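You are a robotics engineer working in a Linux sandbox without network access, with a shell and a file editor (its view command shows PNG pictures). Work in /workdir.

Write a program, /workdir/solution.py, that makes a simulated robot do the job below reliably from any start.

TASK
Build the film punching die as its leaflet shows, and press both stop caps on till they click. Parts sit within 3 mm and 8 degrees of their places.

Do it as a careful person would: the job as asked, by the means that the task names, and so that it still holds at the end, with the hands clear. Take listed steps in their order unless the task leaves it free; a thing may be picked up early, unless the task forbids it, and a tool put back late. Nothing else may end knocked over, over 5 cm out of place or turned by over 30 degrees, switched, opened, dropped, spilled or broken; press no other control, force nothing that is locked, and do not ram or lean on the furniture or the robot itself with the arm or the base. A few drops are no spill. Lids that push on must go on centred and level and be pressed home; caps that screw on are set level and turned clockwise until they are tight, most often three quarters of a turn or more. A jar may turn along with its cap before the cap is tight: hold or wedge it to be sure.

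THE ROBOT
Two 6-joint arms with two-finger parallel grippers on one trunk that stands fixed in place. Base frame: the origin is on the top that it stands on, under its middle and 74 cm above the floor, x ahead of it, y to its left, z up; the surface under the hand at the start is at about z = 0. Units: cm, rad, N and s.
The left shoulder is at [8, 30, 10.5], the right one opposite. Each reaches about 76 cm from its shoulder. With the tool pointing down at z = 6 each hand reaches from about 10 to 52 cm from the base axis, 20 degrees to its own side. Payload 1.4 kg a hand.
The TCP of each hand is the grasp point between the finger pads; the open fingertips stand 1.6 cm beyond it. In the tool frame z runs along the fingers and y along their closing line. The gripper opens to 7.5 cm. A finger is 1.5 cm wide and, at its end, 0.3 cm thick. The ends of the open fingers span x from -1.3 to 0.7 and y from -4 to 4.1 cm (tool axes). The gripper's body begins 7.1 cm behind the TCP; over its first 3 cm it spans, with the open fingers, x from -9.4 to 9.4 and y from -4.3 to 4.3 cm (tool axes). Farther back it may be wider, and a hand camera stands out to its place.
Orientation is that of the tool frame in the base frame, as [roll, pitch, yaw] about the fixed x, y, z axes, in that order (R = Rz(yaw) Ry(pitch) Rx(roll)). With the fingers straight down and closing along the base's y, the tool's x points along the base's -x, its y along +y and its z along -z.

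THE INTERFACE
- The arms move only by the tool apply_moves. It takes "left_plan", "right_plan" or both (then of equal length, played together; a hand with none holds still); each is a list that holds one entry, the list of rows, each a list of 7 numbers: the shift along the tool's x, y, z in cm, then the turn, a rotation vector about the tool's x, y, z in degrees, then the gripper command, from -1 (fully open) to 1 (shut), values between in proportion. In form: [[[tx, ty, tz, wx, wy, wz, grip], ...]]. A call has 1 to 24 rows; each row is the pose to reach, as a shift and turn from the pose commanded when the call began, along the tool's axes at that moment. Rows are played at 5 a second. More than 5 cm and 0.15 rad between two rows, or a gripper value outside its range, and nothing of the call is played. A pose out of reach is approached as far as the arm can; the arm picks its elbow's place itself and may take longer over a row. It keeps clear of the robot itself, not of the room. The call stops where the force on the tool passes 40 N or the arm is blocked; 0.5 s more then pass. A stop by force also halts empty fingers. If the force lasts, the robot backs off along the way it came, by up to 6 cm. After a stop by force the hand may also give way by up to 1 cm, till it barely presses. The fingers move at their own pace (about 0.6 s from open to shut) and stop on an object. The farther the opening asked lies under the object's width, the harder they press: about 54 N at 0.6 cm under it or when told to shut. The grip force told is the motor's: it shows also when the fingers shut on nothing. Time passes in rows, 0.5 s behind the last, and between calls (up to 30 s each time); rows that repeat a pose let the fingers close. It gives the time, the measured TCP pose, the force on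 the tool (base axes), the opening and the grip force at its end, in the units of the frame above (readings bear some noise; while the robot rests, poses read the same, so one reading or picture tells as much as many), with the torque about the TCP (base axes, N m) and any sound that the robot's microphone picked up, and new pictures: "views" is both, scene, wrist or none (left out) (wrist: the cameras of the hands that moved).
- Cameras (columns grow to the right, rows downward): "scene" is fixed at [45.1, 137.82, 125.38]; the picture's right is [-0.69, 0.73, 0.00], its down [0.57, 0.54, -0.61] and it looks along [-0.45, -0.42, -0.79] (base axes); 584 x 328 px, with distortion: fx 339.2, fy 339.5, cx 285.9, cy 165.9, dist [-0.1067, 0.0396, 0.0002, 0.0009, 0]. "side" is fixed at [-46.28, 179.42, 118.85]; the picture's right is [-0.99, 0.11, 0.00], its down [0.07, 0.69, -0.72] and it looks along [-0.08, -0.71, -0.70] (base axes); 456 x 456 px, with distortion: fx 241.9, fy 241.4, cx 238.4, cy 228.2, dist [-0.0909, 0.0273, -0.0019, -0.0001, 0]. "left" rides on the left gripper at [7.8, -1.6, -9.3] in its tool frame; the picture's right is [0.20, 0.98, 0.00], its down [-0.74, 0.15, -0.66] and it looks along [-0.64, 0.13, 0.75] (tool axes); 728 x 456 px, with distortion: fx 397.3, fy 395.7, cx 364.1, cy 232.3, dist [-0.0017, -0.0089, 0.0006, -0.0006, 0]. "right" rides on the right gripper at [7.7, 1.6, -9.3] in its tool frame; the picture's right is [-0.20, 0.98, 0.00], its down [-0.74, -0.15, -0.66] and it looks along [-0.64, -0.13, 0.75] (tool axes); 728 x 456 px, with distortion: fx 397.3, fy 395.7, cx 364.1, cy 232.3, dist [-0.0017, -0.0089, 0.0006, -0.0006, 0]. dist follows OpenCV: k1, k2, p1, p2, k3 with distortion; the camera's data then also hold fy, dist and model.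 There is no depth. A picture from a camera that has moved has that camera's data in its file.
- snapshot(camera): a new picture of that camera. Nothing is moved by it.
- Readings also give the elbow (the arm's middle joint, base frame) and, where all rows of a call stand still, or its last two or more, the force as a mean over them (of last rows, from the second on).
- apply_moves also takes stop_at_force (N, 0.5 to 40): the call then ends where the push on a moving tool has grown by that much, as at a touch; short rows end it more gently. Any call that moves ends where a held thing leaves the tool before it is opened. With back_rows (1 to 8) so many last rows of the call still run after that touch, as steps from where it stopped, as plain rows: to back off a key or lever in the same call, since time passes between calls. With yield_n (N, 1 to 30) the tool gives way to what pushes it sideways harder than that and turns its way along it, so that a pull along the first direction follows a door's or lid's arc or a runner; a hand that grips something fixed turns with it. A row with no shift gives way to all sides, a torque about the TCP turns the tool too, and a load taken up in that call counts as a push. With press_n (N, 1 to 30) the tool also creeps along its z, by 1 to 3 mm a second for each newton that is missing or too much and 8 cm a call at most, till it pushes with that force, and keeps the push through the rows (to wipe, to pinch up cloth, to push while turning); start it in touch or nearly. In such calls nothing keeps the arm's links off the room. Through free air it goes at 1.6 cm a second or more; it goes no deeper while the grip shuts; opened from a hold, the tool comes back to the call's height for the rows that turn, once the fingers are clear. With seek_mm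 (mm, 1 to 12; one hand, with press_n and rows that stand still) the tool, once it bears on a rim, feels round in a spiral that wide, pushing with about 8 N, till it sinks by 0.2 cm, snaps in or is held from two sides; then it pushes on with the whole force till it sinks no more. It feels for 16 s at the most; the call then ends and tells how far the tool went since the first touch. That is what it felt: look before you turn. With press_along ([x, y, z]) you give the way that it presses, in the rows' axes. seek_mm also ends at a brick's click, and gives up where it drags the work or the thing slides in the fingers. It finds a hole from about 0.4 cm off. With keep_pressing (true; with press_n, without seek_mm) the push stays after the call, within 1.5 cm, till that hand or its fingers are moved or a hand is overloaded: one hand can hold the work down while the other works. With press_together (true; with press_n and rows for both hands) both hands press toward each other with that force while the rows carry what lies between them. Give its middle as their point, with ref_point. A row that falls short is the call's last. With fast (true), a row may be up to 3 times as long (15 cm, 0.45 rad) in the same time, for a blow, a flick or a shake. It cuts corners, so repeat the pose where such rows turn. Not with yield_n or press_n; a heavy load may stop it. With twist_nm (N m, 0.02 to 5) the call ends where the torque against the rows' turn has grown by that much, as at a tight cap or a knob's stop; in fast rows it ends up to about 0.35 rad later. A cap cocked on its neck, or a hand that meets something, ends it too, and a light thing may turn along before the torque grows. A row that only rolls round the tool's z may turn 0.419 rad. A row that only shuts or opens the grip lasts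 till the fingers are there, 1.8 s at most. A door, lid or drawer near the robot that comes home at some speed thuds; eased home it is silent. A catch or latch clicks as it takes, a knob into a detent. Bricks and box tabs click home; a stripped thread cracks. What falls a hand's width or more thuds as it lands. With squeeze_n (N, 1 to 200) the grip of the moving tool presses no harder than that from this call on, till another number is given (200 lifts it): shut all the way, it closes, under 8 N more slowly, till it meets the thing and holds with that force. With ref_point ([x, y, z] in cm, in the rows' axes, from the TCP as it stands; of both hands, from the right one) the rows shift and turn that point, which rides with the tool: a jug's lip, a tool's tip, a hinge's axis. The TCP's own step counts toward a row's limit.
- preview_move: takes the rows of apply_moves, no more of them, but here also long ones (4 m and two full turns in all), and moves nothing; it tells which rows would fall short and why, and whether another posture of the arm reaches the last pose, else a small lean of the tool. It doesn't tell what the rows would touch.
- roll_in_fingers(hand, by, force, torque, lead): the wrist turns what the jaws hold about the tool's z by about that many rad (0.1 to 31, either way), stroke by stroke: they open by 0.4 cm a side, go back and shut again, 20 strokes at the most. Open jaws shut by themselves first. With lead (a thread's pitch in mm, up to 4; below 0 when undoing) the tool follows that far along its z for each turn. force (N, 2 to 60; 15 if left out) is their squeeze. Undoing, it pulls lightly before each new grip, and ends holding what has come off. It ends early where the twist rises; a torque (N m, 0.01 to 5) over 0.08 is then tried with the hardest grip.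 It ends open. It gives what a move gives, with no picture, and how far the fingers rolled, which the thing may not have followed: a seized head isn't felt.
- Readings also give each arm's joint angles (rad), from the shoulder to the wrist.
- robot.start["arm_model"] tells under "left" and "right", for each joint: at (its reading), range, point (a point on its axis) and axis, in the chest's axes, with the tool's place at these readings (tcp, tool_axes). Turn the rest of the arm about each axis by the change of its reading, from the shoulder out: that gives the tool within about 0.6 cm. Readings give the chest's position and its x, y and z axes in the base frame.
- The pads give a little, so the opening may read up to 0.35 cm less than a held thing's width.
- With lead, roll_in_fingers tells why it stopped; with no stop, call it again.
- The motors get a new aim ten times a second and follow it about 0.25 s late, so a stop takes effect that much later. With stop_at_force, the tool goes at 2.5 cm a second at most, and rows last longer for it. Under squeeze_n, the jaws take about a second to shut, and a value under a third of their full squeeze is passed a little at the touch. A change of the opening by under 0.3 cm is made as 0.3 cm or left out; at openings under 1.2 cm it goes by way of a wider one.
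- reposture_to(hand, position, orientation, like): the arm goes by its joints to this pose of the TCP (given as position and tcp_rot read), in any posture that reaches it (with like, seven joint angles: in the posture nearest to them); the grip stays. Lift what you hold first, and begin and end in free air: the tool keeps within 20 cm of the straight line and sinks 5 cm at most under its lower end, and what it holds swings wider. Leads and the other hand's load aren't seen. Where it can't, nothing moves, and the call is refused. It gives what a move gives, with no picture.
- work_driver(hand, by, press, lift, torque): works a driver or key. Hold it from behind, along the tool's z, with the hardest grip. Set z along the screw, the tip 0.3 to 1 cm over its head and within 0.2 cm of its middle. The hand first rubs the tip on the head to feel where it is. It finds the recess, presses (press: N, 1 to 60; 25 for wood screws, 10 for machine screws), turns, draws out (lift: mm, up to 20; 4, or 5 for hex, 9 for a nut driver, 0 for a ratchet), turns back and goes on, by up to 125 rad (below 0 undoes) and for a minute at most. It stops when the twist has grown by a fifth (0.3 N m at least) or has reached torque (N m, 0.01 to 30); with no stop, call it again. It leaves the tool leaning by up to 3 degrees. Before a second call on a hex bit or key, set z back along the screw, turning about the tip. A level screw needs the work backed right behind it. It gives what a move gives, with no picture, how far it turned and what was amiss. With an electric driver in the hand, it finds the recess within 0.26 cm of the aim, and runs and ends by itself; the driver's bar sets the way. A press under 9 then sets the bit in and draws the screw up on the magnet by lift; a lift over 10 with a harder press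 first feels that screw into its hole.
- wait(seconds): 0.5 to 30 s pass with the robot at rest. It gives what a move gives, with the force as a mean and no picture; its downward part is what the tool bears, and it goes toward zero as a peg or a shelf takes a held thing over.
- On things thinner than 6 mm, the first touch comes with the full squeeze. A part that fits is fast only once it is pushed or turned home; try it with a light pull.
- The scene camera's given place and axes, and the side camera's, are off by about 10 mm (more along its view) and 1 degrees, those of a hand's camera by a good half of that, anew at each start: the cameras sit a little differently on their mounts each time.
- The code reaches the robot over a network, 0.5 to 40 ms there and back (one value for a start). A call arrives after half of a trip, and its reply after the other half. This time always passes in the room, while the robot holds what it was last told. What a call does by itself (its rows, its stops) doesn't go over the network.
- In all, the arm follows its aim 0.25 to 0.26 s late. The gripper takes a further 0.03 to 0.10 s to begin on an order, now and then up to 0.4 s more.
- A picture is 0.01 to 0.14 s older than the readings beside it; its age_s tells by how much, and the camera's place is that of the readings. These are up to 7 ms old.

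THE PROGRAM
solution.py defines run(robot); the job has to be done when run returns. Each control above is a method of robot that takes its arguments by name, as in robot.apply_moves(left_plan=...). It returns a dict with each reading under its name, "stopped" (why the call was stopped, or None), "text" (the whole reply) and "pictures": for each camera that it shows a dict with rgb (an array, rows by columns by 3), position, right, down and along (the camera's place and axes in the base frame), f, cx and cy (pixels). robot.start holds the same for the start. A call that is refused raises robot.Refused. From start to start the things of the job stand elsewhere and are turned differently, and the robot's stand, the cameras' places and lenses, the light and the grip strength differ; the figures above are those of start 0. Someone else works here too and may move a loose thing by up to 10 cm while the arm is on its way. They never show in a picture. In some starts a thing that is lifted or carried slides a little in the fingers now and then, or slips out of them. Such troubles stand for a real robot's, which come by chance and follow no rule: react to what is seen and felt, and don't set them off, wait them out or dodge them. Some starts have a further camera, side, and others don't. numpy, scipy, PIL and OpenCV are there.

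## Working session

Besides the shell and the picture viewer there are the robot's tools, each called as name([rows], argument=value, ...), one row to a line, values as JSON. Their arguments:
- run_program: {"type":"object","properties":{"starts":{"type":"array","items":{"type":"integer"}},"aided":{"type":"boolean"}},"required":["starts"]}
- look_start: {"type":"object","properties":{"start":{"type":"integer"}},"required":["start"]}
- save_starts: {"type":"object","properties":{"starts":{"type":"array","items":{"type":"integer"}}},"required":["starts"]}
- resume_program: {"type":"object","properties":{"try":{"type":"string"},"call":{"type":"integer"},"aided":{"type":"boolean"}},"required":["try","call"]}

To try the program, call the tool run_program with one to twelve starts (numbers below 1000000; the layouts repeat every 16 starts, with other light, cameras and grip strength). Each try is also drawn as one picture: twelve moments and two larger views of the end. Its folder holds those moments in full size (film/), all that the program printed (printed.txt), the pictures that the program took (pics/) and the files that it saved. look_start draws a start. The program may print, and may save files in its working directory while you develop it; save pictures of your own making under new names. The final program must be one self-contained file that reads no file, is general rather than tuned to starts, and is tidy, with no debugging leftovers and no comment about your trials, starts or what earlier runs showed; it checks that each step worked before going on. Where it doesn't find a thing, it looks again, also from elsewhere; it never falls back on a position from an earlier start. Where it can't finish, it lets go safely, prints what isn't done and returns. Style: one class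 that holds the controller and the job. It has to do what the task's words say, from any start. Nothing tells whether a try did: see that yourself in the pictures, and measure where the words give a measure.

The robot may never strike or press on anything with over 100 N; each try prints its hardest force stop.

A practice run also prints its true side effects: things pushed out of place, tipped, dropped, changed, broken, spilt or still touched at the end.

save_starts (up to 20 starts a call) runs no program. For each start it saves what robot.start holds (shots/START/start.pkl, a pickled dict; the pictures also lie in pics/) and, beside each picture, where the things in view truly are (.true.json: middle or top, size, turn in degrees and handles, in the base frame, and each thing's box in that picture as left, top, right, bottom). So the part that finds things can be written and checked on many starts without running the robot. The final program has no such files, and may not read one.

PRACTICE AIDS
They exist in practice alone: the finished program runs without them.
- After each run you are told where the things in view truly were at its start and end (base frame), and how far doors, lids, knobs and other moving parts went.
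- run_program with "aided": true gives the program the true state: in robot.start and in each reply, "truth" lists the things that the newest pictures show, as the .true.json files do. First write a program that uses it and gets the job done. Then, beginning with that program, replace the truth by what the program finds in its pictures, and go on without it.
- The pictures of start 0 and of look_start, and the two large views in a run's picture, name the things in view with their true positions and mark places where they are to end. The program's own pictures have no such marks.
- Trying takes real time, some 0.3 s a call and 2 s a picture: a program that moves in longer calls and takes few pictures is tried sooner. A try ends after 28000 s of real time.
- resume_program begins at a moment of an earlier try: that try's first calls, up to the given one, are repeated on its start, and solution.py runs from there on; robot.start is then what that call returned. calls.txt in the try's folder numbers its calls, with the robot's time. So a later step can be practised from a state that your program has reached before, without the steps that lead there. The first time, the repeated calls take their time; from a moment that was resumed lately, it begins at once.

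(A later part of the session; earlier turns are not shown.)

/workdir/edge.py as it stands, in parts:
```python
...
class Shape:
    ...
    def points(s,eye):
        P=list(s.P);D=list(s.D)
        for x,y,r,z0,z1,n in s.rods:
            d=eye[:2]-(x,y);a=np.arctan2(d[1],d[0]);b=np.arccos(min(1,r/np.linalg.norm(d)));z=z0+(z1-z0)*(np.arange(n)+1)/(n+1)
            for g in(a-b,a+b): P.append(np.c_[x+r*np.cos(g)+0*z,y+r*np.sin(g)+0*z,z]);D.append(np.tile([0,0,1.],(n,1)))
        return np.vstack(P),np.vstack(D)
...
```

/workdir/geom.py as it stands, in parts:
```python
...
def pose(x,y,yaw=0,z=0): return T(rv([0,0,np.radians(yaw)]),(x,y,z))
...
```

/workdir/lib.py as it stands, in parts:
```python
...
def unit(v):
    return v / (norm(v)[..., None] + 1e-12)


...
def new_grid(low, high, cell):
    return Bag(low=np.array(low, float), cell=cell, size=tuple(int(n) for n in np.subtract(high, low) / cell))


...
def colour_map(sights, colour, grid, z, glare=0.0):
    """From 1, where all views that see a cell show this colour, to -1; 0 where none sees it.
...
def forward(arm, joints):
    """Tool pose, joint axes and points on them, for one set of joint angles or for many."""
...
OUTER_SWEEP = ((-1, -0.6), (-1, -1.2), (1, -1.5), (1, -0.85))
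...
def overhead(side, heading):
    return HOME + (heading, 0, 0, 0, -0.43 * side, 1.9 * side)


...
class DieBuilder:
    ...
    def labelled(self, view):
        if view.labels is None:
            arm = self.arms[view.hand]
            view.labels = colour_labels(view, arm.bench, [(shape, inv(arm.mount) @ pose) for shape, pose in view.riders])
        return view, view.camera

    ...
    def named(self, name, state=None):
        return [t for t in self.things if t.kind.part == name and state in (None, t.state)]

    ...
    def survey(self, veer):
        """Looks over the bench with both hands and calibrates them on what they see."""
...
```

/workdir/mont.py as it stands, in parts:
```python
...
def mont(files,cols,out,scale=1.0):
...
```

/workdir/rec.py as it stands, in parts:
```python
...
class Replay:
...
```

run_program(starts=[271,272,277,269,275,278,280,281,282,283,284,286])

```text
start 271: the program ran to its end; ended at 1132 s after 768 calls; force stops 0; side effects: none; picture: runs/047_start271/film.png
truly, at the start (base frame, cm): black die plate middle [8.8, 14.6, 0.5], turned -2.0 degrees; brass guide plate middle [28.1, 31.2, 0.4], turned -45.0 degrees; red top plate middle [39.0, 11.5, 0.6], turned -89.0 degrees; window punch middle [44.8, -9.9, 1.7], turned 39.0 degrees; square punch middle [39.6, -10.6, 1.7], turned 173.0 degrees; yellow die spring middle [45.0, 12.1, 1.9], turned 90.0 degrees; yellow die spring middle [13.9, 6.0, 1.9], turned 44.0 degrees; cracked screen middle [25.5, -29.5, 1.6], turned -87.0 degrees; black front bezel middle [28.0, -49.0, 3.8], turned -90.0 degrees; new screen middle [28.0, -49.0, 2.6], turned -90.0 degrees; panel back case middle [28.0, -49.0, 2.9], turned -90.0 degrees; display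 leaflet middle [58.9, -49.0, 13.3], turned -90.0 degrees; blue plug middle [29.9, 54.3, 0.6], turned -180.0 degrees; red plug middle [34.0, 56.3, 0.6], turned 180.0 degrees; punching die leaflet middle [59.0, 5.3, 13.3], turned -89.0 degrees; black plug middle [25.8, 55.5, 0.6], turned 180.0 degrees
truly, at the end (base frame, cm): black die plate middle [27.5, 10.5, 2.7], turned -90.0 degrees; brass guide plate middle [27.5, 10.5, 3.6], turned -90.0 degrees; red top plate middle [27.5, 10.5, 6.6], turned -90.0 degrees; window punch middle [26.8, 8.5, 4.2], turned 90.0 degrees; yellow die spring middle [27.4, 2.7, 4.1], turned 128.0 degrees; yellow die spring middle [27.5, 18.3, 4.1], turned -46.0 degrees; black stop cap middle [27.5, 18.3, 8.2], turned -159.0 degrees; cracked screen middle [25.5, -29.5, 1.6], turned -87.0 degrees; silver thumb nut middle [28.0, -43.4, 4.9], turned -90.0 degrees; black front bezel middle [28.0, -49.0, 3.8], turned -90.0 degrees; clear cover window middle [28.0, -49.0, 3.2], turned -90.0 degrees; new screen middle [28.0, -49.0, 2.6], turned -90.0 degrees; panel back case middle [28.0, -49.0, 2.9], turned -90.0 degrees; silver thumb nut middle [28.0, -54.6, 4.9], turned -90.0 degrees; yellow plug middle [21.7, 53.5, 0.6], turned 180.0 degrees; blue plug middle [29.9, 54.3, 0.6], turned -180.0 degrees
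Trying again: the hand does not get to its place.
Trying again: the die plate slipped out of the fingers.
Trying again: the guide plate slipped out of the fingers.
Trying again: the guide plate is not where it was seen.
Trying again: the spring slipped out of the fingers.
Checking the seat: the top plate slipped out of the fingers.
Trying again: the top plate is not on its seat.
The die is built and both caps have clicked.

start 272: the program ran to its end; ended at 1052 s after 796 calls; force stops 0; side effects: none; picture: runs/047_start272/film.png
truly, at the start (base frame, cm): black die plate middle [34.2, 64.0, 0.5], turned 168.0 degrees; brass guide plate middle [10.4, 52.2, 0.4], turned 57.0 degrees; red top plate middle [40.8, 29.3, 0.6], turned 58.0 degrees; window punch middle [40.3, 52.3, 1.7], turned 51.0 degrees; yellow die spring middle [13.7, 26.8, 1.9], turned -72.0 degrees; black stop cap middle [48.5, 12.4, 0.9], turned 107.0 degrees; black stop cap middle [39.5, 10.8, 0.9], turned -126.0 degrees; silver thumb nut middle [28.0, -24.6, 4.9], turned -90.0 degrees; scrap tray middle [31.5, -39.0, 1.1], turned -90.0 degrees; black front bezel middle [28.0, -19.0, 3.8], turned -90.0 degrees; new screen middle [28.0, -19.0, 2.6], turned -90.0 degrees; panel back case middle [28.0, -19.0, 2.9], turned -90.0 degrees; silver thumb nut middle [28.0, -13.4, 4.9], turned -90.0 degrees; display leaflet middle [58.9, -19.0, 13.3], turned -90.0 degrees; punching die leaflet middle [61.6, 36.2, 13.3], turned -88.0 degrees; cracked screen middle [25.5, 0.5, 1.6], turned -87.0 degrees
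truly, at the end (base frame, cm): black die plate middle [27.5, 40.5, 2.7], turned -90.0 degrees; brass guide plate middle [27.5, 40.5, 3.6], turned -90.0 degrees; red top plate middle [27.5, 40.5, 6.6], turned 90.0 degrees; window punch middle [26.8, 38.5, 4.2], turned -90.0 degrees; yellow die spring middle [27.5, 32.7, 4.1], turned 11.0 degrees; black stop cap middle [27.5, 32.7, 8.2], turned 63.0 degrees; black stop cap middle [27.5, 48.3, 8.2], turned -37.0 degrees; black front bezel middle [28.0, -19.0, 3.8], turned -90.0 degrees; new screen middle [28.0, -19.0, 2.6], turned -90.0 degrees; panel back case middle [28.0, -19.0, 2.9], turned -90.0 degrees; silver thumb nut middle [28.0, -13.4, 4.9], turned -90.0 degrees; scrap tray middle [31.5, -39.0, 1.1], turned -90.0 degrees; display leaflet middle [58.9, -19.0, 13.3], turned -90.0 degrees; cracked screen middle [25.5, 0.5, 1.6], turned -87.0 degrees; punching die leaflet middle [61.6, 36.2, 13.3], turned -88.0 degrees
Trying again: the die plate slipped out of the fingers.
Trying again: no grasp reaches the die plate.
Trying again: the guide plate slipped out of the fingers.
Trying again: no grasp reaches the guide plate.
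Checking the seat: the top plate slipped out of the fingers.
Trying again: the top plate is not on its seat.
The die is built and both caps have clicked.

start 277: the program ran to its end; ended at 956 s after 569 calls; force stops 0; side effects: none; picture: runs/047_start277/film.png
truly, at the start (base frame, cm): black die plate middle [26.0, 60.5, 0.5], turned 130.0 degrees; brass guide plate middle [13.0, 45.6, 0.4], turned -73.0 degrees; red top plate middle [38.7, 54.0, 0.6], turned -91.0 degrees; window punch middle [39.0, 26.0, 1.7], turned 60.0 degrees; yellow die spring middle [49.0, 12.4, 1.9], turned 126.0 degrees; black stop cap middle [39.5, 40.1, 0.9], turned 122.0 degrees; scrap tray middle [31.5, -39.0, 1.1], turned -90.0 degrees; black front bezel middle [28.0, -19.0, 3.8], turned -90.0 degrees; display leaflet middle [58.9, -19.0, 13.3], turned -90.0 degrees; punching die leaflet middle [59.2, 42.2, 13.3], turned -82.0 degrees; cracked screen middle [25.5, 0.5, 1.6], turned -87.0 degrees
truly, at the end (base frame, cm): black die plate middle [27.6, 40.5, 2.7], turned -90.0 degrees; brass guide plate middle [27.5, 40.5, 3.6], turned -90.0 degrees; red top plate middle [38.7, 54.0, 0.6], turned -91.0 degrees; window punch middle [39.0, 26.0, 1.7], turned 60.0 degrees; square punch middle [14.9, 35.4, 0.8], turned 15.0 degrees; pilot punch middle [22.2, 45.7, 0.7], turned 3.0 degrees; steel dowel middle [27.5, 35.5, 2.8], turned 15.0 degrees; black stop cap middle [39.5, 40.1, 0.9], turned 122.0 degrees; black front bezel middle [28.0, -19.0, 3.8], turned -90.0 degrees; scrap tray middle [31.5, -39.0, 1.1], turned -90.0 degrees; display leaflet middle [58.9, -19.0, 13.3], turned -90.0 degrees; punching die leaflet middle [59.2, 42.2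, 13.3], turned -82.0 degrees
Trying again: the die plate slipped out of the fingers.
Trying again: the guide plate slipped out of the fingers.
Trying again: the guide plate slipped out of the fingers.
Trying again: no grasp reaches the guide plate.
Trying again: the pilot punch is not where it was seen.
Trying again: no grasp reaches the lying pilot punch.
Trying again: no grasp reaches the lying pilot punch.
Trying again: no grasp reaches the lying pilot punch.
Trying again: no grasp reaches the lying pilot punch.
Trying again: the arm was stopped on its way.
The pilot punch is nowhere to be seen.
Not done: pilot punch, square punch, window punch, spring, spring, top plate, cap, cap

start 269: the program ran to its end; ended at 1799 s after 1128 calls; force stops 0; side effects: none; picture: runs/047_start269/film.png
truly, at the start (base frame, cm): black die plate middle [40.8, 20.7, 0.5], turned 128.0 degrees; brass guide plate middle [20.4, 31.9, 0.4], turned 172.0 degrees; red top plate middle [41.4, -11.6, 0.6], turned 97.0 degrees; window punch middle [32.9, -21.1, 1.7], turned 61.0 degrees; yellow die spring middle [44.9, 2.4, 1.9], turned 91.0 degrees; yellow die spring middle [36.6, 6.3, 1.9], turned -160.0 degrees; cracked screen middle [25.5, -29.5, 1.6], turned -87.0 degrees; silver thumb nut middle [28.0, -43.4, 4.9], turned -90.0 degrees; black front bezel middle [28.0, -49.0, 3.8], turned -90.0 degrees; new screen middle [28.0, -49.0, 2.6], turned -90.0 degrees; panel back case middle [28.0, -49.0, 2.9], turned -90.0 degrees; display leaflet middle [58.9, -49.0, 13.3], turned -90.0 degrees; punching die leaflet middle [58.8, 9.5, 13.3], turned -87.0 degrees; silver thumb nut middle [28.0, -54.6, 4.9], turned -90.0 degrees; scrap tray middle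 [31.5, -69.0, 1.1], turned -90.0 degrees
truly, at the end (base frame, cm): black die plate middle [27.5, 10.5, 2.7], turned -90.0 degrees; brass guide plate middle [27.5, 10.5, 3.6], turned -90.0 degrees; red top plate middle [27.5, 10.5, 6.6], turned 90.0 degrees; window punch middle [26.8, 8.6, 4.2], turned 90.0 degrees; black stop cap middle [27.5, 18.3, 8.2], turned -84.0 degrees; cracked screen middle [25.5, -29.5, 1.6], turned -87.0 degrees; silver thumb nut middle [28.0, -43.4, 4.9], turned -90.0 degrees; black front bezel middle [28.0, -49.0, 3.8], turned -90.0 degrees; new screen middle [28.0, -49.0, 2.6], turned -90.0 degrees; panel back case middle [28.0, -49.0, 2.9], turned -90.0 degrees; silver thumb nut middle [28.0, -54.6, 4.9], turned -90.0 degrees; yellow plug middle [21.7, 53.5, 0.6], turned 180.0 degrees; blue plug middle [29.9, 54.3, 0.6], turned -180.0 degrees; black plug middle [25.8, 55.5, 0.6], turned 180.0 degrees; red plug middle [34.0, 56.3, 0.6], turned 180.0 degrees; display leaflet middle [58.9, -49.0, 13.3], turned -90.0 degrees
Trying again: the die plate is not where it was seen.
Trying again: the die plate slipped out of the fingers.
Trying again: no grasp reaches the die plate.
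Trying again: the guide plate slipped out of the fingers.
Trying again: the pilot punch is not where it was seen.
Trying again: the fingers did not get hold of the lying pilot punch.
Trying again: the fingers do not get down beside the upturned pilot punch.
Trying again: the fingers did not get hold of the upturned pilot punch.
Trying again: the spring is not where it was seen.
Checking the seat: the top plate slipped out of the fingers.
Trying again: the top plate is not on its seat.
The die is built and both caps have clicked.

start 275: the program ran to its end; ended at 1208 s after 853 calls; force stops 0; side effects: none; picture: runs/047_start275/film.png
truly, at the start (base frame, cm): black die plate middle [13.2, 2.3, 0.5], turned 140.0 degrees; brass guide plate middle [34.0, 29.7, 0.4], turned 168.0 degrees; red top plate middle [38.5, 11.0, 0.6], turned -90.0 degrees; window punch middle [15.1, 24.4, 1.7], turned -78.0 degrees; yellow die spring middle [46.5, -1.5, 1.9], turned 104.0 degrees; yellow die spring middle [19.6, -16.4, 1.9], turned -93.0 degrees; black stop cap middle [47.7, 15.7, 0.9], turned -6.0 degrees; cracked screen middle [25.5, -29.5, 1.6], turned -87.0 degrees; silver thumb nut middle [28.0, -43.4, 4.9], turned -90.0 degrees; black front bezel middle [28.0, -49.0, 3.8], turned -90.0 degrees; new screen middle [28.0, -49.0, 2.6], turned -90.0 degrees; punching die leaflet middle [62.3, 17.1, 13.3], turned -90.0 degrees; display leaflet middle [58.9, -49.0, 13.3], turned -90.0 degrees; scrap tray middle [31.5, -69.0, 1.1], turned -90.0 degrees
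truly, at the end (base frame, cm): black die plate middle [27.5, 10.5, 2.7], turned -90.0 degrees; brass guide plate middle [27.5, 10.5, 3.6], turned -90.0 degrees; red top plate middle [27.5, 10.5, 6.6], turned -90.0 degrees; black stop cap middle [27.5, 18.3, 8.2], turned -65.0 degrees; cracked screen middle [25.5, -29.5, 1.6], turned -87.0 degrees; silver thumb nut middle [28.0, -43.4, 4.9], turned -90.0 degrees; black front bezel middle [28.0, -49.0, 3.8], turned -90.0 degrees; clear cover window middle [28.0, -49.0, 3.2], turned -90.0 degrees; new screen middle [28.0, -49.0, 2.6], turned -90.0 degrees; yellow plug middle [21.7, 53.5, 0.6], turned 180.0 degrees; blue plug middle [29.9, 54.3, 0.6], turned -180.0 degrees; black plug middle [25.8, 55.5, 0.6], turned 180.0 degrees; red plug middle [34.0, 56.3, 0.6], turned 180.0 degrees; punching die leaflet middle [62.3, 17.1, 13.3], turned -90.0 degrees; display leaflet middle [58.9, -49.0, 13.3], turned -90.0 degrees
Trying again: the die plate slipped out of the fingers.
Trying again: the guide plate slipped out of the fingers.
Trying again: the guide plate slipped out of the fingers.
Checking the seat: the top plate slipped out of the fingers.
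Trying again: the top plate is not on its seat.
The die is built and both caps have clicked.

start 278: the program ran to its end; ended at 642 s after 363 calls; force stops 0; side effects: none; picture: runs/047_start278/film.png
truly, at the start (base frame, cm): black die plate middle [38.8, 36.4, 0.5], turned 89.0 degrees; brass guide plate middle [21.8, 41.4, 0.4], turned 65.0 degrees; red top plate middle [41.8, 12.4, 0.6], turned -75.0 degrees; window punch middle [10.3, 1.1, 1.7], turned 43.0 degrees; square punch middle [52.6, -1.3, 1.7], turned -123.0 degrees; yellow die spring middle [33.7, 9.8, 1.9], turned 46.0 degrees; yellow die spring middle [5.9, 13.2, 1.9], turned 15.0 degrees; black stop cap middle [38.0, 25.1, 0.9], turned 64.0 degrees; black stop cap middle [47.1, -7.3, 0.9], turned -12.0 degrees; silver thumb nut middle [28.0, -33.4, 4.9], turned -90.0 degrees; black front bezel middle [28.0, -39.0, 3.8], turned -90.0 degrees; clear cover window middle [28.0, -39.0, 3.2], turned -90.0 degrees; new screen middle [28.0, -39.0, 2.6], turned -90.0 degrees; panel back case middle [28.0, -39.0, 2.9], turned -90.0 degrees; silver thumb nut middle [28.0, -44.6, 4.9], turned -90.0 degrees; cracked screen middle [25.5, -19.5, 1.6], turned -87.0 degrees
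truly, at the end (base frame, cm): black die plate middle [27.5, 20.5, 2.7], turned -90.0 degrees; brass guide plate middle [17.7, 20.2, 0.4], turned -89.0 degrees; red top plate middle [41.8, 12.4, 0.6], turned -75.0 degrees; window punch middle [10.3, 1.1, 1.7], turned 43.0 degrees; square punch middle [52.6, -1.3, 1.7], turned -123.0 degrees; yellow die spring middle [33.7, 9.8, 1.9], turned 46.0 degrees; yellow die spring middle [5.9, 13.2, 1.9], turned 15.0 degrees; black stop cap middle [47.1, -7.3, 0.9], turned -12.0 degrees; silver thumb nut middle [28.0, -33.4, 4.9], turned -90.0 degrees; black front bezel middle [28.0, -39.0, 3.8], turned -90.0 degrees; clear cover window middle [28.0, -39.0, 3.2], turned -90.0 degrees; new screen middle [28.0, -39.0, 2.6], turned -90.0 degrees; silver thumb nut middle [28.0, -44.6, 4.9], turned -90.0 degrees; panel back case middle [28.0, -39.0, 2.9], turned -90.0 degrees; cracked screen middle [25.5, -19.5, 1.6], turned -87.0 degrees; display leaflet middle [58.9, -39.0, 13.3], turned -90.0 degrees
Trying again: the die plate slipped out of the fingers.
Checking the seat: the guide plate slipped out of the fingers.
Trying again: the guide plate is not on its seat.
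The guide plate is nowhere to be seen.
Not done: guide plate, pilot punch, square punch, window punch, spring, spring, top plate, cap, cap

start 280: the program ran to its end; ended at 1143 s after 756 calls; force stops 0; side effects: none; picture: runs/047_start280/film.png
truly, at the start (base frame, cm): black die plate middle [32.4, 19.5, 0.5], turned 71.0 degrees; brass guide plate middle [13.5, 3.7, 0.4], turned 109.0 degrees; red top plate middle [43.7, 4.1, 0.6], turned -86.0 degrees; window punch middle [43.2, -33.8, 1.7], turned 30.0 degrees; yellow die spring middle [38.7, -20.5, 1.9], turned -87.0 degrees; black stop cap middle [42.5, -23.3, 0.9], turned 6.0 degrees; cracked screen middle [25.5, -39.5, 1.6], turned -87.0 degrees; red plug middle [34.0, 46.3, 0.6], turned 180.0 degrees; display leaflet middle [58.9, -59.0, 13.3], turned -90.0 degrees; punching die leaflet middle [59.6, -0.5, 13.3], turned -93.0 degrees; wiring chart middle [63.9, 65.2, 13.3], turned -90.0 degrees
truly, at the end (base frame, cm): black die plate middle [27.5, 0.4, 2.7], turned -90.0 degrees; brass guide plate middle [27.5, 0.5, 3.6], turned -90.0 degrees; red top plate middle [27.5, 0.5, 6.6], turned -90.0 degrees; black stop cap middle [27.5, 8.3, 8.2], turned -5.0 degrees; cracked screen middle [25.5, -39.5, 1.6], turned -87.0 degrees; green plug middle [17.6, 44.8, 0.6], turned 180.0 degrees; silver thumb nut middle [28.0, -53.4, 4.9], turned -90.0 degrees; black front bezel middle [28.0, -59.0, 3.8], turned -90.0 degrees; clear cover window middle [28.0, -59.0, 3.2], turned -90.0 degrees; new screen middle [28.0, -59.0, 2.6], turned -90.0 degrees; panel back case middle [28.0, -59.0, 2.9], turned -90.0 degrees
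Trying again: the die plate slipped out of the fingers.
Trying again: the guide plate slipped out of the fingers.
Checking the seat: the top plate slipped out of the fingers.
Trying again: the top plate is not on its seat.
The die is built and both caps have clicked.

start 281: the program ran to its end; ended at 1096 s after 747 calls; force stops 0; side effects: none; picture: runs/047_start281/film.png
truly, at the start (base frame, cm): black die plate middle [34.0, 23.4, 0.5], turned -74.0 degrees; brass guide plate middle [18.0, 19.4, 0.4], turned 128.0 degrees; red top plate middle [41.8, 2.8, 0.6], turned -72.0 degrees; window punch middle [38.5, -12.8, 1.7], turned -53.0 degrees; yellow die spring middle [15.6, 5.8, 1.9], turned -165.0 degrees; black stop cap middle [37.1, -20.7, 0.9], turned -35.0 degrees; cracked screen middle [25.5, -39.5, 1.6], turned -87.0 degrees; red plug middle [34.0, 46.3, 0.6], turned 180.0 degrees; blue plug middle [29.9, 44.3, 0.6], turned -180.0 degrees; yellow plug middle [21.7, 43.5, 0.6], turned 180.0 degrees; punching die leaflet middle [59.2, -3.8, 13.3], turned -91.0 degrees; black front bezel middle [28.0, -59.0, 3.8], turned -90.0 degrees; display leaflet middle [58.9, -59.0, 13.3], turned -90.0 degrees; wiring chart middle [63.9, 65.2, 13.3], turned -90.0 degrees
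truly, at the end (base frame, cm): black die plate middle [27.5, 0.5, 2.7], turned -90.0 degrees; brass guide plate middle [27.5, 0.5, 3.6], turned -90.0 degrees; red top plate middle [27.5, 0.5, 6.6], turned 90.0 degrees; window punch middle [26.8, -1.5, 4.2], turned 90.0 degrees; yellow die spring middle [27.5, 8.4, 4.1], turned -112.0 degrees; black stop cap middle [27.5, 8.3, 8.2], turned -176.0 degrees; black stop cap middle [27.5, -7.3, 8.2], turned -21.0 degrees; cracked screen middle [25.5, -39.5, 1.6], turned -87.0 degrees; blue plug middle [29.9, 44.3, 0.6], turned -180.0 degrees; yellow plug middle [21.7, 43.5, 0.6], turned 180.0 degrees; silver thumb nut middle [28.0, -53.4, 4.9], turned -90.0 degrees; black front bezel middle [28.0, -59.0, 3.8], turned -90.0 degrees; clear cover window middle [28.0, -59.0, 3.2], turned -90.0 degrees; new screen middle [28.0, -59.0, 2.6], turned -90.0 degrees; panel back case middle [28.0, -59.0, 2.9], turned -90.0 degrees; punching die leaflet middle [59.2, -3.8, 13.3], turned -91.0 degrees
Trying again: the die plate slipped out of the fingers.
Trying again: the guide plate slipped out of the fingers.
Checking the seat: the top plate slipped out of the fingers.
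Trying again: the top plate is not on its seat.
The die is built and both caps have clicked.

start 282: the program ran to its end; ended at 1131 s after 811 calls; force stops 0; side effects: none; picture: runs/047_start282/film.png
truly, at the start (base frame, cm): black die plate middle [36.0, 55.6, 0.5], turned -132.0 degrees; brass guide plate middle [9.2, 49.2, 0.4], turned 42.0 degrees; red top plate middle [40.2, 36.7, 0.6], turned 110.0 degrees; window punch middle [17.6, 16.2, 1.7], turned 128.0 degrees; square punch middle [51.1, 7.0, 1.7], turned -64.0 degrees; pilot punch middle [41.0, 5.8, 1.7], turned -133.0 degrees; yellow die spring middle [41.1, 18.5, 1.9], turned 98.0 degrees; yellow die spring middle [9.3, 10.6, 1.9], turned -35.0 degrees; black stop cap middle [38.1, 23.7, 0.9], turned -128.0 degrees; black stop cap middle [51.0, 1.6, 0.9], turned -89.0 degrees; black front bezel middle [28.0, -29.0, 3.8], turned -90.0 degrees; silver thumb nut middle [28.0, -34.6, 4.9], turned -90.0 degrees; silver thumb nut middle [28.0, -23.4, 4.9], turned -90.0 degrees; new screen middle [28.0, -29.0, 2.6], turned -90.0 degrees; panel back case middle [28.0, -29.0, 2.9], turned -90.0 degrees; display leaflet middle [58.9, -29.0, 13.3], turned -90.0 degrees
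truly, at the end (base frame, cm): black die plate middle [27.5, 30.5, 2.7], turned -90.0 degrees; brass guide plate middle [27.5, 30.5, 3.6], turned -90.0 degrees; red top plate middle [27.5, 30.5, 6.6], turned 90.0 degrees; window punch middle [26.8, 28.6, 4.2], turned -90.0 degrees; square punch middle [27.3, 31.8, 4.2], turned 90.0 degrees; pilot punch middle [28.4, 33.8, 4.2], turned 105.0 degrees; yellow die spring middle [27.5, 22.8, 4.1], turned -40.0 degrees; yellow die spring middle [27.4, 38.3, 4.1], turned -171.0 degrees; black stop cap middle [27.5, 38.3, 8.2], turned -130.0 degrees; black stop cap middle [27.5, 22.7, 8.2], turned 165.0 degrees; silver thumb nut middle [28.0, -34.6, 4.9], turned -90.0 degrees; silver thumb nut middle [28.0, -23.4, 4.9], turned -90.0 degrees; black front bezel middle [28.0, -29.0, 3.8], turned -90.0 degrees; new screen middle [28.0, -29.0, 2.6], turned -90.0 degrees; panel back case middle [28.0, -29.0, 2.9], turned -90.0 degrees; cracked screen middle [25.5, -9.5, 1.6], turned -87.0 degrees
Trying again: the die plate slipped out of the fingers.
Trying again: the guide plate slipped out of the fingers.
Trying again: the hand does not get to its place.
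Trying again: the spring is not where it was seen.
Trying again: the top plate slipped out of the fingers.
The die is built and both caps have clicked.

start 283: the program ran to its end; ended at 998 s after 740 calls; force stops 0; side effects: none; picture: runs/047_start283/film.png
truly, at the start (base frame, cm): black die plate middle [41.7, 30.2, 0.5], turned -116.0 degrees; brass guide plate middle [13.8, 7.7, 0.4], turned -4.0 degrees; red top plate middle [29.2, 39.7, 0.6], turned 93.0 degrees; window punch middle [33.1, 25.2, 1.7], turned -44.0 degrees; yellow die spring middle [15.8, 18.4, 1.9], turned 55.0 degrees; yellow die spring middle [18.8, -2.4, 1.9], turned -11.0 degrees; black stop cap middle [45.2, 15.0, 0.9], turned 93.0 degrees; cracked screen middle [25.5, -29.5, 1.6], turned -87.0 degrees; silver thumb nut middle [28.0, -43.4, 4.9], turned -90.0 degrees; black front bezel middle [28.0, -49.0, 3.8], turned -90.0 degrees; new screen middle [28.0, -49.0, 2.6], turned -90.0 degrees; panel back case middle [28.0, -49.0, 2.9], turned -90.0 degrees; display leaflet middle [58.9, -49.0, 13.3], turned -90.0 degrees; punching die leaflet middle [61.1, 10.7, 13.3], turned -88.0 degrees; silver thumb nut middle [28.0, -54.6, 4.9], turned -90.0 degrees; scrap tray middle [31.5, -69.0, 1.1], turned -90.0 degrees
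truly, at the end (base frame, cm): black die plate middle [27.5, 10.5, 2.7], turned -90.0 degrees; brass guide plate middle [27.5, 10.5, 3.6], turned -90.0 degrees; red top plate middle [27.5, 10.5, 6.6], turned 90.0 degrees; window punch middle [26.7, 8.5, 4.2], turned -90.0 degrees; black stop cap middle [27.5, 18.3, 8.2], turned 34.0 degrees; cracked screen middle [25.5, -29.5, 1.6], turned -87.0 degrees; silver thumb nut middle [28.0, -43.4, 4.9], turned -90.0 degrees; black front bezel middle [28.0, -49.0, 3.8], turned -90.0 degrees; clear cover window middle [28.0, -49.0, 3.2], turned -90.0 degrees; new screen middle [28.0, -49.0, 2.6], turned -90.0 degrees; panel back case middle [28.0, -49.0, 2.9], turned -90.0 degrees; silver thumb nut middle [28.0, -54.6, 4.9], turned -90.0 degrees; blue plug middle [29.9, 54.3, 0.6], turned -180.0 degrees; red plug middle [34.0, 56.3, 0.6], turned 180.0 degrees; display leaflet middle [58.9, -49.0, 13.3], turned -90.0 degrees; punching die leaflet middle [61.1, 10.7, 13.3], turned -88.0 degrees
Trying again: the die plate slipped out of the fingers.
Trying again: the guide plate slipped out of the fingers.
Checking the seat: the top plate slipped out of the fingers.
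Trying again: the top plate is not on its seat.
The die is built and both caps have clicked.

start 284: the program ran to its end; ended at 1252 s after 683 calls; force stops 0; side effects: none; picture: runs/047_start284/film.png
truly, at the start (base frame, cm): black die plate middle [9.7, 47.1, 0.5], turned 48.0 degrees; brass guide plate middle [26.7, 53.2, 0.4], turned 174.0 degrees; red top plate middle [36.3, 21.0, 0.6], turned -90.0 degrees; yellow die spring middle [45.6, 11.6, 1.9], turned -87.0 degrees; black stop cap middle [36.9, 43.6, 0.9], turned -56.0 degrees; black stop cap middle [36.0, 33.3, 0.9], turned 103.0 degrees; black front bezel middle [28.0, -29.0, 3.8], turned -90.0 degrees; display leaflet middle [58.9, -29.0, 13.3], turned -90.0 degrees; punching die leaflet middle [60.4, 40.1, 13.3], turned -92.0 degrees; scrap tray middle [31.5, -49.0, 1.1], turned -90.0 degrees; cracked screen middle [25.5, -9.5, 1.6], turned -87.0 degrees
truly, at the end (base frame, cm): black die plate middle [9.7, 47.1, 0.5], turned 48.0 degrees; brass guide plate middle [26.7, 53.2, 0.4], turned 174.0 degrees; red top plate middle [35.2, 20.8, 0.6], turned -97.0 degrees; window punch middle [52.6, 5.1, 1.7], turned 48.0 degrees; pilot punch middle [44.3, -3.9, 1.7], turned -37.0 degrees; steel dowel middle [27.5, 35.5, 2.8], turned 165.0 degrees; steel dowel middle [27.5, 25.5, 2.8], turned 55.0 degrees; yellow die spring middle [9.1, 13.2, 1.0], turned 166.0 degrees; black stop cap middle [36.9, 43.6, 0.9], turned -56.0 degrees; black stop cap middle [45.1, 29.3, 0.9], turned 100.0 degrees; black front bezel middle [28.0, -29.0, 3.8], turned -90.0 degrees; scrap tray middle [31.5, -49.0, 1.1], turned -90.0 degrees; cracked screen middle [25.5, -9.5, 1.6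], turned -87.0 degrees; display leaflet middle [58.9, -29.0, 13.3], turned -90.0 degrees; punching die leaflet middle [60.4, 40.1, 13.3], turned -92.0 degrees
Trying again: the dowel slipped out of the fingers.
Trying again: no grasp reaches the lying dowel.
Trying again: the fingers did not get hold of the lying dowel.
Trying again: the hand does not get to its place.
Trying again: the dowel is not where it was seen.
The die plate is nowhere to be seen.
Not done: die plate, guide plate, pilot punch, square punch, window punch, spring, spring, top plate, cap, cap

start 286: the program ran to its end; ended at 1431 s after 924 calls; force stops 0; side effects: none; picture: runs/047_start286/film.png
truly, at the start (base frame, cm): black die plate middle [40.1, 15.8, 0.5], turned 85.0 degrees; brass guide plate middle [12.3, 11.3, 0.4], turned 82.0 degrees; red top plate middle [23.7, 23.4, 0.6], turned 83.0 degrees; window punch middle [43.3, -8.5, 1.7], turned -115.0 degrees; yellow die spring middle [13.1, 0.9, 1.9], turned -25.0 degrees; yellow die spring middle [19.5, -11.2, 1.9], turned 160.0 degrees; black stop cap middle [44.0, -17.2, 0.9], turned 133.0 degrees; cracked screen middle [25.5, -39.5, 1.6], turned -87.0 degrees; red plug middle [34.0, 46.3, 0.6], turned 180.0 degrees; silver thumb nut middle [28.0, -53.4, 4.9], turned -90.0 degrees; black front bezel middle [28.0, -59.0, 3.8], turned -90.0 degrees; new screen middle [28.0, -59.0, 2.6], turned -90.0 degrees; panel back case middle [28.0, -59.0, 2.9], turned -90.0 degrees; punching die leaflet middle [61.1, -1.9, 13.3], turned -95.0 degrees; display leaflet middle [58.9, -59.0, 13.3], turned -90.0 degrees; silver thumb nut middle [28.0, -64.6, 4.9], turned -90.0 degrees
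truly, at the end (base frame, cm): black die plate middle [27.5, 0.5, 2.7], turned -90.0 degrees; brass guide plate middle [27.5, 0.5, 3.6], turned -90.0 degrees; red top plate middle [27.5, 0.5, 6.6], turned 90.0 degrees; window punch middle [26.8, -1.5, 4.2], turned -90.0 degrees; yellow die spring middle [27.5, 8.4, 4.1], turned -131.0 degrees; black stop cap middle [27.5, -7.3, 8.2], turned 133.0 degrees; cracked screen middle [25.5, -39.5, 1.6], turned -87.0 degrees; silver thumb nut middle [28.0, -53.4, 4.9], turned -90.0 degrees; black front bezel middle [28.0, -59.0, 3.8], turned -90.0 degrees; clear cover window middle [28.0, -59.0, 3.2], turned -90.0 degrees; new screen middle [28.0, -59.0, 2.6], turned -90.0 degrees; panel back case middle [28.0, -59.0, 2.9], turned -90.0 degrees; silver thumb nut middle [28.0, -64.6, 4.9], turned -90.0 degrees
Trying again: the die plate slipped out of the fingers.
Trying again: the guide plate slipped out of the fingers.
Trying again: the pilot punch is not where it was seen.
Trying again: the spring slipped out of the fingers.
Checking the seat: the top plate slipped out of the fingers.
Trying again: the top plate is not on its seat.
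The die is built and both caps have clicked.
```

```bash
cd /workdir; W=210 ./lg 047_start284 "offset|  press" | head -90
```

```text
[28] THINGS [('top plate', 'loose', [36.5, 20.3]), ('rack', 'fixed', [26.4, 9.6]), ('base', 'fixed', [28.0, 30.0]), ('dowel', 'loose', [23.9, 12.0]), ('dowel', 'loose', [23.7, 7.2]), ('square punch', 'loose', [
[28] STEP 0 dowel t=50 real 124
[30] PLAN dowel [23.85 12.05] left cost 2.4 pitch 0.00 grasp 16 152 
[42] PICKED width 0.68 hold (0.09 -0.00 0.02|-0.0 0.2 -0.0)
[58] ENTERED
[64] HEIGHT dowel -0.03 
[66] STEP 1 dowel t=126 real 208
[68] PLAN dowel [23.78  7.2 ] left cost 2.8 pitch 0.00 grasp 24 56 
[79] PICKED width 0.66 hold (-0.03 0.00 0.02|0.0 0.1 0.0)
[81]    >> heard: thud
[81]    >> stopped in row 6 (left hand): the held thing left the tool
[81] SETBACK the dowel slipped out of the fingers
[82] SEARCH dowel 0
[91] CHANGES [array([39.54, 13.66,  0.  ]), array([ 29.28, -42.76,   0.  ])]
[97] IDENTIFIED [39.54 13.66  0.  ] lying dowel [39.47 14.26] -4 
[97] PLAN none
[97] DRAG 
[97] WAYS lying dowel [39.47 14.26  0.  ] [0. 0. 1.] [array([5.2, 3. , 0. ]), array([3.9 , 2.25, 0.  ]), array([-4.  , -6.93,  0.  ]), array([4.  , 6.93, 0.  ]), array([ 0., -8.,  0.]), array([6.93, 4.  , 0.  ]
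[115] DRAGGED True
[115] SEARCH dowel 0
[125] CHANGES [array([32.44, 12.75,  0.  ]), array([39.99, 11.56,  0.  ]), array([37.47, 16.03,  1.2 ]), array([33.15, 22.27,  0.  ]), array([37.  , 28.86,  1.2 ]), array([33.8, 29.5,  0. ])]
[132] IDENTIFIED [32.44 12.75  0.  ] lying dowel [31.94 13.2 ] 81 
[152] PLAN lying dowel [31.94 13.2 ] left cost 23.1 pitch 0.17 grasp 21 21 STAGE [18.   45.97] lying dowel
[169] SETBACK the fingers did not get hold of the lying dowel
[171] SEARCH dowel 1
[197] CHANGES [array([32.34, 12.9 ,  0.  ]), array([39.91, 11.51,  0.  ]), array([37.56, 16.47,  1.2 ]), array([32.97, 21.74,  0.  ]), array([32.87, 50.17,  0.  ])]
[203] IDENTIFIED [32.34 12.9   0.  ] nothing 
[209] IDENTIFIED [39.91 11.51  0.  ] lying dowel [40.05 11.61] 35 
[229] PLAN lying dowel [40.05 11.61] left cost 19.8 pitch 0.17 grasp 20 14 STAGE [18.   45.95] lying dowel
[246] PICKED width 3.87 hold (0.01 -0.00 0.04|0.0 -0.1 0.0)
[246] SET DOWN
[261] PLAN lying dowel [17.82 45.96] left cost 9.2 pitch -0.62 grasp 5 5 STAGE [18.2  -4.39] dowel
[277] PICKED width 0.68 hold (0.03 0.00 0.03|0.0 0.3 0.0)
[277] SET DOWN
[286] SETTLE off (-1.73 -0.20 -0.02|0.6 -3.1 -1.0) at [16.76 -1.51  4.05] joints [ 1.29 -0.18  2.59 -0.12  1.77  0.14] aim [ 1.29 -0.19  2.57 -0.1   1.75  0.15] want [ 1.29 -0.19  2.57 -0.16  1.77  0.14] miss 0
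[286] SETBACK the hand does not get to its place
[288] PUT ASIDE
[289] SET DOWN
[305] PLAN lying dowel [17.86 46.09] left cost 6.9 pitch -0.62 grasp 11 5 STAGE [18.2  -4.39] dowel
[320] PICKED width 0.68 hold (0.09 0.00 -0.07|0.0 0.3 0.0)
[320] SET DOWN
[341] IDENTIFIED [18.04 -4.5   0.  ] nothing 
[341] SEARCH dowel 0
[352] CHANGES [array([36.63, 12.12,  1.2 ]), array([32.39, 12.81,  0.  ]), array([34.91, 27.11,  0.  ]), array([38.14, 18.48,  1.2 ]), array([18.08, -4.94,  0.  ])]
[360] IDENTIFIED [36.63 12.12  1.2 ] nothing 
[365] IDENTIFIED [32.39 12.81  0.  ] nothing 
[371] IDENTIFIED [34.91 27.11  0.  ] nothing 
[371] THINGS []
[371] SEARCH dowel 1
[398] CHANGES [array([ 9.33, 13.4 ,  0.  ]), array([45.65, 27.8 ,  0.  ]), array([37.36, 15.19,  1.2 ]), array([33.11, 22.04,  0.  ]), array([37.26, 28.93,  1.2 ]), array([18.11, -5.  ,  0.  ]), array([38.86, 2
[404] IDENTIFIED [ 9.33 13.4   0.  ] dowel [ 8.4  12.99] 0 
[434] PLAN dowel [ 8.4  12.99] left cost 10.2 pitch -0.17 grasp 2 26 
[437] SETBACK the dowel is not where it was seen
[439] SEARCH dowel 2
[467] CHANGES [array([45.75, 27.82,  0.  ]), array([37.32, 14.45,  1.2 ]), array([33.17, 21.83,  0.  ]), array([35.14, 29.31,  0.  ]), array([ 9.47, 13.38,  0.  ]), array([ 28.77, -42.83,   0.  ]), array([32.41
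[473] IDENTIFIED [45.75 27.82  0.  ] nothing 
[479] IDENTIFIED [37.32 14.45  1.2 ] nothing 
[485] IDENTIFIED [33.17 21.83  0.  ] nothing 
[485] THINGS [('dowel', 'loose', [18.1, -4.5])]
[487] PLAN dowel [18.06 -4.5 ] left cost 3.8 pitch 0.00 grasp 120 56 
[505] PICKED width 0.66 hold (0.11 -0.00 -0.03|-0.0 0.4 -0.0)
[536] ENTERED
[541] HEIGHT dowel -0.1 
[543] STEP 2 die plate t=890 real 990
[543] SEARCH die plate 0
[569] THINGS []
[569] SEARCH die plate 1
[597] THINGS []
[597] SEARCH die plate 2
[626] THINGS []
[626] SEARCH die plate 3
[654] THINGS [('guide plate', 'loose', [28.1, 52.8])]
[654] SEARCH die plate 4
[681] THINGS [('guide plate', 'loose', [28.1, 52.8])]
[683] END t=1252 real 1385
```

```bash
cd /workdir && grep -m1 THINGS runs/047_start284/log.txt; ls runs/047_start284/pics | head -24 | tr '\n' ' '; cat mont.py; python3 - <<'EOF'
import glob,cv2
from mont import mont
f=sorted(glob.glob('/workdir/runs/047_start284/pics/*_left.png'))[1:7]
mont([cv2.imread(x) for x in f],3,'/workdir/v/a.png',.7);print(f)
EOF
```

```text
[28] THINGS [('top plate', 'loose', [36.5, 20.3]), ('rack', 'fixed', [26.4, 9.6]), ('base', 'fixed', [28.0, 30.0]), ('dowel', 'loose', [23.9, 12.0]), ('dowel', 'loose', [23.7, 7.2]), ('square punch', 'loose', [15.1, 14.8]), ('window punch', 'loose', [52.4, 3.8]), ('pilot punch', 'loose', [43.9, -5.0]), ('cap', 'loose', [37.7, 42.9]), ('cap', 'loose', [36.5, 32.7]), ('spring', 'loose', [45.5, 10.7]), ('spring', 'loose', [8.2, 10.4])]
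000_left.json 000_left.png 000_right.json 000_right.png 000_scene.json 000_scene.png 000_side.json 000_side.png 005_left.json 005_left.png 007_left.json 007_left.png 009_left.json 009_left.png 013_left.json 013_left.png 016_left.json 016_left.png 018_left.json 018_left.png 021_right.json 021_right.png 023_right.json 023_right.png import cv2,numpy as np,sys
def mont(files,cols,out,scale=1.0):
    ims=[cv2.imread(f) if isinstance(f,str) else f for f in files]
    ims=[cv2.resize(i,None,fx=scale,fy=scale,interpolation=cv2.INTER_AREA if scale<1 else cv2.INTER_CUBIC) if scale!=1 else i for i in ims]
    h=max(i.shape[0] for i in ims);w=max(i.shape[1] for i in ims)
    rows=(len(ims)+cols-1)//cols
    M=np.zeros((rows*h,cols*w,3),np.uint8)
    for k,i in enumerate(ims):
        r,c=divmod(k,cols);M[r*h:r*h+i.shape[0],c*w:c*w+i.shape[1]]=i
    cv2.imwrite(out,M)
if __name__=='__main__':
    mont(sys.argv[4:],int(sys.argv[2]),sys.argv[1],float(sys.argv[3]))
['/workdir/runs/047_start284/pics/005_left.png', '/workdir/runs/047_start284/pics/007_left.png', '/workdir/runs/047_start284/pics/009_left.png', '/workdir/runs/047_start284/pics/013_left.png', '/workdir/runs/047_start284/pics/016_left.png', '/workdir/runs/047_start284/pics/018_left.png']
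```

View /workdir/v/a.png

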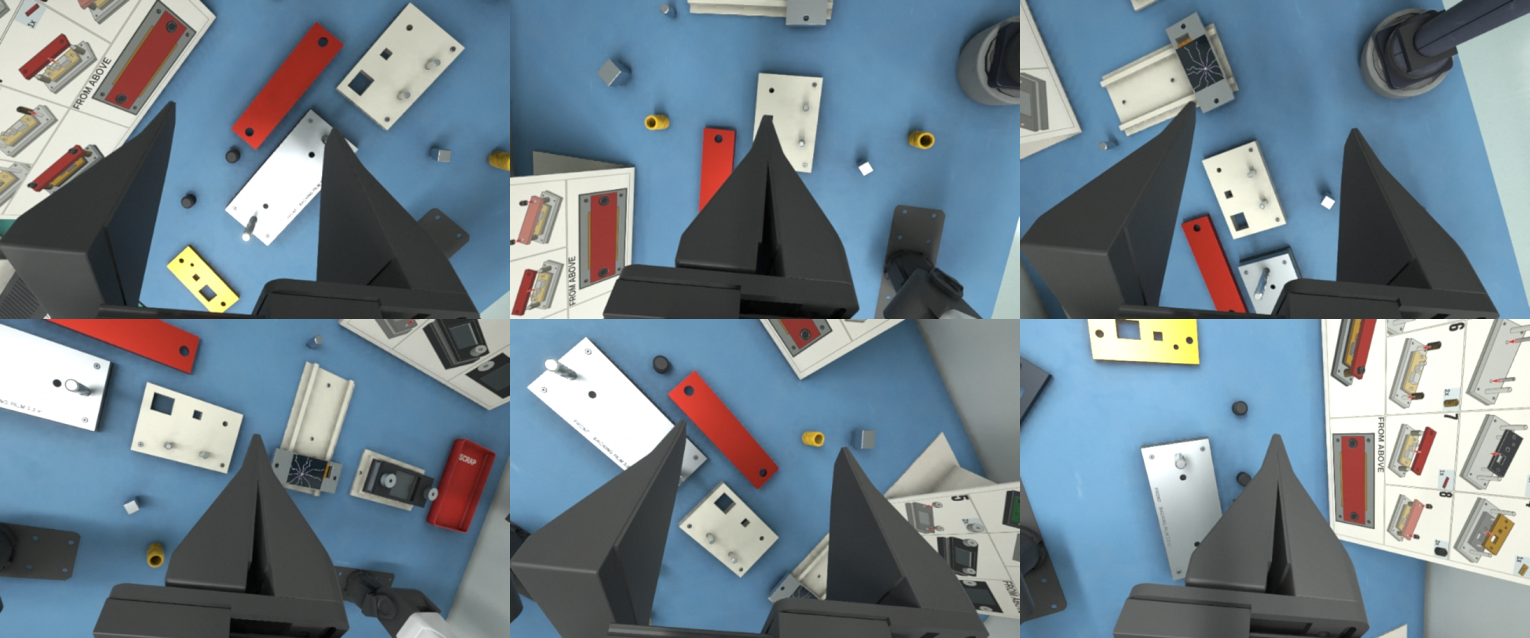

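```bash
cd /workdir && cat > t43.py <<'EOF'
import sys,glob
from rec import *
from lib import *
np.set_printoptions(precision=2,suppress=True,linewidth=200)
class Done(BaseException): pass
o=DieBuilder.bench_beyond
def bb(s,arm,station,views):
    place = forward(arm, overhead(*station))[0][:2, 3]
    p = place + 7 * unit(place - arm.points[0, :2])
    m=colour_map([s.labelled(v) for v in views], "bench", new_grid(p - 6, p + 6, 0.5), 0)
    print('   ',arm.hand,station,place,p,'mean %.2f bench %.2f not %.2f'%(m.mean(),(m>0).mean(),(m<0).mean()),flush=True)
    return o(s,arm,station,views)
DieBuilder.bench_beyond=bb
def stop(s): raise Done()
DieBuilder.recalibrate=stop
for d in sys.argv[1:]:
    print(d)
    try: DieBuilder(Replay('runs/'+d)).survey(0)
    except Done: pass
EOF
python3 t43.py 047_start284 046_start288 046_start290 046_start294 & python3 t43.py 046_start293 047_start282 047_start278 047_start277 047_start272 > o1.txt; wait; cat o1.txt
```

```text
047_start284
    left (-1, -0.6) [21.01 53.26] [24.8  59.14] mean -0.11 bench 0.02 not 0.13
046_start288
    left (-1, -0.6) [21.   53.22] [24.8 59.1] mean 0.16 bench 0.18 not 0.01
    left (-1, -1.2) [ 5.27 57.63] [ 5.08 64.63] mean 0.06 bench 0.07 not 0.01
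    left (1, -1.5) [18.5  54.66] [21.67 60.9 ] mean 1.00 bench 1.00 not 0.00
    left (1, -0.85) [30.88 42.06] [37.18 45.12] mean 0.87 bench 0.93 not 0.07
046_start290
    left (-1, -0.6) [20.99 53.24] [24.79 59.13] mean 0.16 bench 0.17 not 0.00
    left (-1, -1.2) [ 5.25 57.66] [ 5.07 64.66] mean 0.14 bench 0.14 not 0.00
    left (1, -1.5) [18.5  54.68] [21.66 60.92] mean 0.91 bench 0.92 not 0.01
    left (1, -0.85) [30.88 42.08] [37.17 45.14] mean 0.60 bench 0.81 not 0.18
046_start294
    left (-1, -0.6) [21.   53.22] [24.8  59.09] mean 0.14 bench 0.16 not 0.03
    left (-1, -1.2) [ 5.26 57.64] [ 5.08 64.63] mean -0.16 bench 0.00 not 0.16
046_start293
    left (-1, -0.6) [21.03 53.24] [24.83 59.12] mean 0.11 bench 0.16 not 0.04
    left (-1, -1.2) [ 5.29 57.65] [ 5.1  64.65] mean 0.13 bench 0.14 not 0.00
    left (1, -1.5) [18.53 54.68] [21.69 60.92] mean 0.35 bench 0.66 not 0.32
    left (1, -0.85) [30.91 42.07] [37.21 45.13] mean 0.40 bench 0.71 not 0.27
047_start282
    left (-1, -0.6) [21.01 53.23] [24.8  59.11] mean 0.39 bench 0.43 not 0.03
    left (-1, -1.2) [ 5.26 57.65] [ 5.08 64.64] mean 0.07 bench 0.07 not 0.00
    left (1, -1.5) [18.51 54.66] [21.68 60.91] mean 0.42 bench 0.71 not 0.29
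    left (1, -0.85) [30.89 42.06] [37.19 45.12] mean 0.51 bench 0.74 not 0.22
047_start278
    left (-1, -0.6) [21.01 53.24] [24.81 59.12] mean 0.16 bench 0.17 not 0.01
    left (-1, -1.2) [ 5.27 57.65] [ 5.08 64.65] mean -0.12 bench 0.00 not 0.12
047_start277
    left (-1, -0.6) [21.   53.23] [24.8  59.11] mean 0.16 bench 0.17 not 0.00
    left (-1, -1.2) [ 5.26 57.65] [ 5.08 64.64] mean 0.12 bench 0.12 not 0.00
    left (1, -1.5) [18.5  54.67] [21.67 60.91] mean 0.35 bench 0.66 not 0.32
    left (1, -0.85) [30.88 42.07] [37.18 45.13] mean 0.43 bench 0.72 not 0.25
047_start272
    left (-1, -0.6) [21.   53.23] [24.8  59.11] mean 0.22 bench 0.22 not 0.00
    left (-1, -1.2) [ 5.26 57.64] [ 5.07 64.64] mean 0.17 bench 0.17 not 0.00
    left (1, -1.5) [18.51 54.66] [21.68 60.9 ] mean 1.00 bench 1.00 not 0.00
    left (1, -0.85) [30.89 42.06] [37.19 45.11] mean 0.88 bench 0.92 not 0.07
```

```bash
cd /workdir && cat > t43.py <<'EOF'
import sys,glob
from rec import *
from lib import *
np.set_printoptions(precision=2,suppress=True,linewidth=200)
class Done(BaseException): pass
o=DieBuilder.bench_beyond
def val(s,arm,station,views):
    place = forward(arm, overhead(*station))[0][:2, 3]
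    p = place + 7 * unit(place - arm.points[0, :2])
    m=colour_map([s.labelled(v) for v in views], "bench", new_grid((0,p[1] - 6), (45,p[1] + 6), 0.5), 0)
    return '%s %.2f/%.2f'%(arm.hand[0],(m>0).mean(),(m<0).mean())
def bb(s,arm,station,views):
    print('   ',val(s,arm,station,views),end='')
    return o(s,arm,station,views)
DieBuilder.bench_beyond=bb
V={}
osw=DieBuilder.sweep
def sw(s,arm,*a):
    r=osw(s,arm,*a);V.setdefault(arm.hand,r);return r
DieBuilder.sweep=sw
def stop(s):
    print('  | first:',*[val(s,A,OUTER_SWEEP[0],V[h]) for h,A in s.arms.items()],'base',s.named('base')[0].pose[1,3].round());raise Done()
DieBuilder.recalibrate=stop
for d in sys.argv[1:]:
    print(d,end='');V.clear()
    try: DieBuilder(Replay('runs/'+d)).survey(0)
    except Done: pass
EOF
python3 t43.py 047_start284 046_start288 046_start290 046_start294 046_start289 046_start292 & python3 t43.py 046_start293 047_start282 047_start278 047_start277 047_start272 > o1.txt; wait; cat o1.txt
```

```text
047_start284    l 0.06/0.04  | first: l 0.06/0.04 r 0.04/0.04 base 30.0
046_start288    l 0.09/0.01    l 0.54/0.12    l 0.84/0.15    l 0.72/0.27  | first: l 0.85/0.14 r 0.05/0.03 base 40.0
046_start290    l 0.09/0.02    l 0.45/0.27    l 0.83/0.12    l 0.72/0.24  | first: l 0.89/0.10 r 0.01/0.04 base 29.0
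046_start294    l 0.11/0.02    l 0.02/0.71  | first: l 0.08/0.75 r 0.04/0.05 base 23.0
046_start289  | first: l 0.01/0.14 r 0.06/0.03 base 8.0
046_start292  | first: l 0.00/0.13 r 0.08/0.03 base -1.0
046_start293    l 0.09/0.03    l 0.60/0.12    l 0.79/0.19    l 0.61/0.36  | first: l 0.78/0.21 r 0.02/0.08 base 41.0
047_start282    l 0.16/0.04    l 0.30/0.36    l 0.62/0.35    l 0.80/0.14  | first: l 0.74/0.20 r 0.03/0.06 base 32.0
047_start278    l 0.10/0.01    l 0.02/0.68  | first: l 0.08/0.72 r 0.04/0.06 base 23.0
047_start277    l 0.10/0.02    l 0.57/0.12    l 0.76/0.19    l 0.60/0.37  | first: l 0.78/0.21 r 0.00/0.12 base 41.0
047_start272    l 0.12/0.02    l 0.62/0.12    l 0.82/0.15    l 0.72/0.27  | first: l 0.84/0.15 r 0.05/0.00 base 40.0
```

```bash
cd /workdir && python3 - <<'EOF'
import glob,cv2
from mont import mont
f=['runs/047_start284/pics/000_scene.png','runs/047_start278/pics/000_scene.png','runs/047_start277/pics/000_scene.png','runs/047_start280/pics/000_scene.png']
mont(f,2,'/workdir/v/a.png',1.2)
EOF
```

```text
(no output)
```

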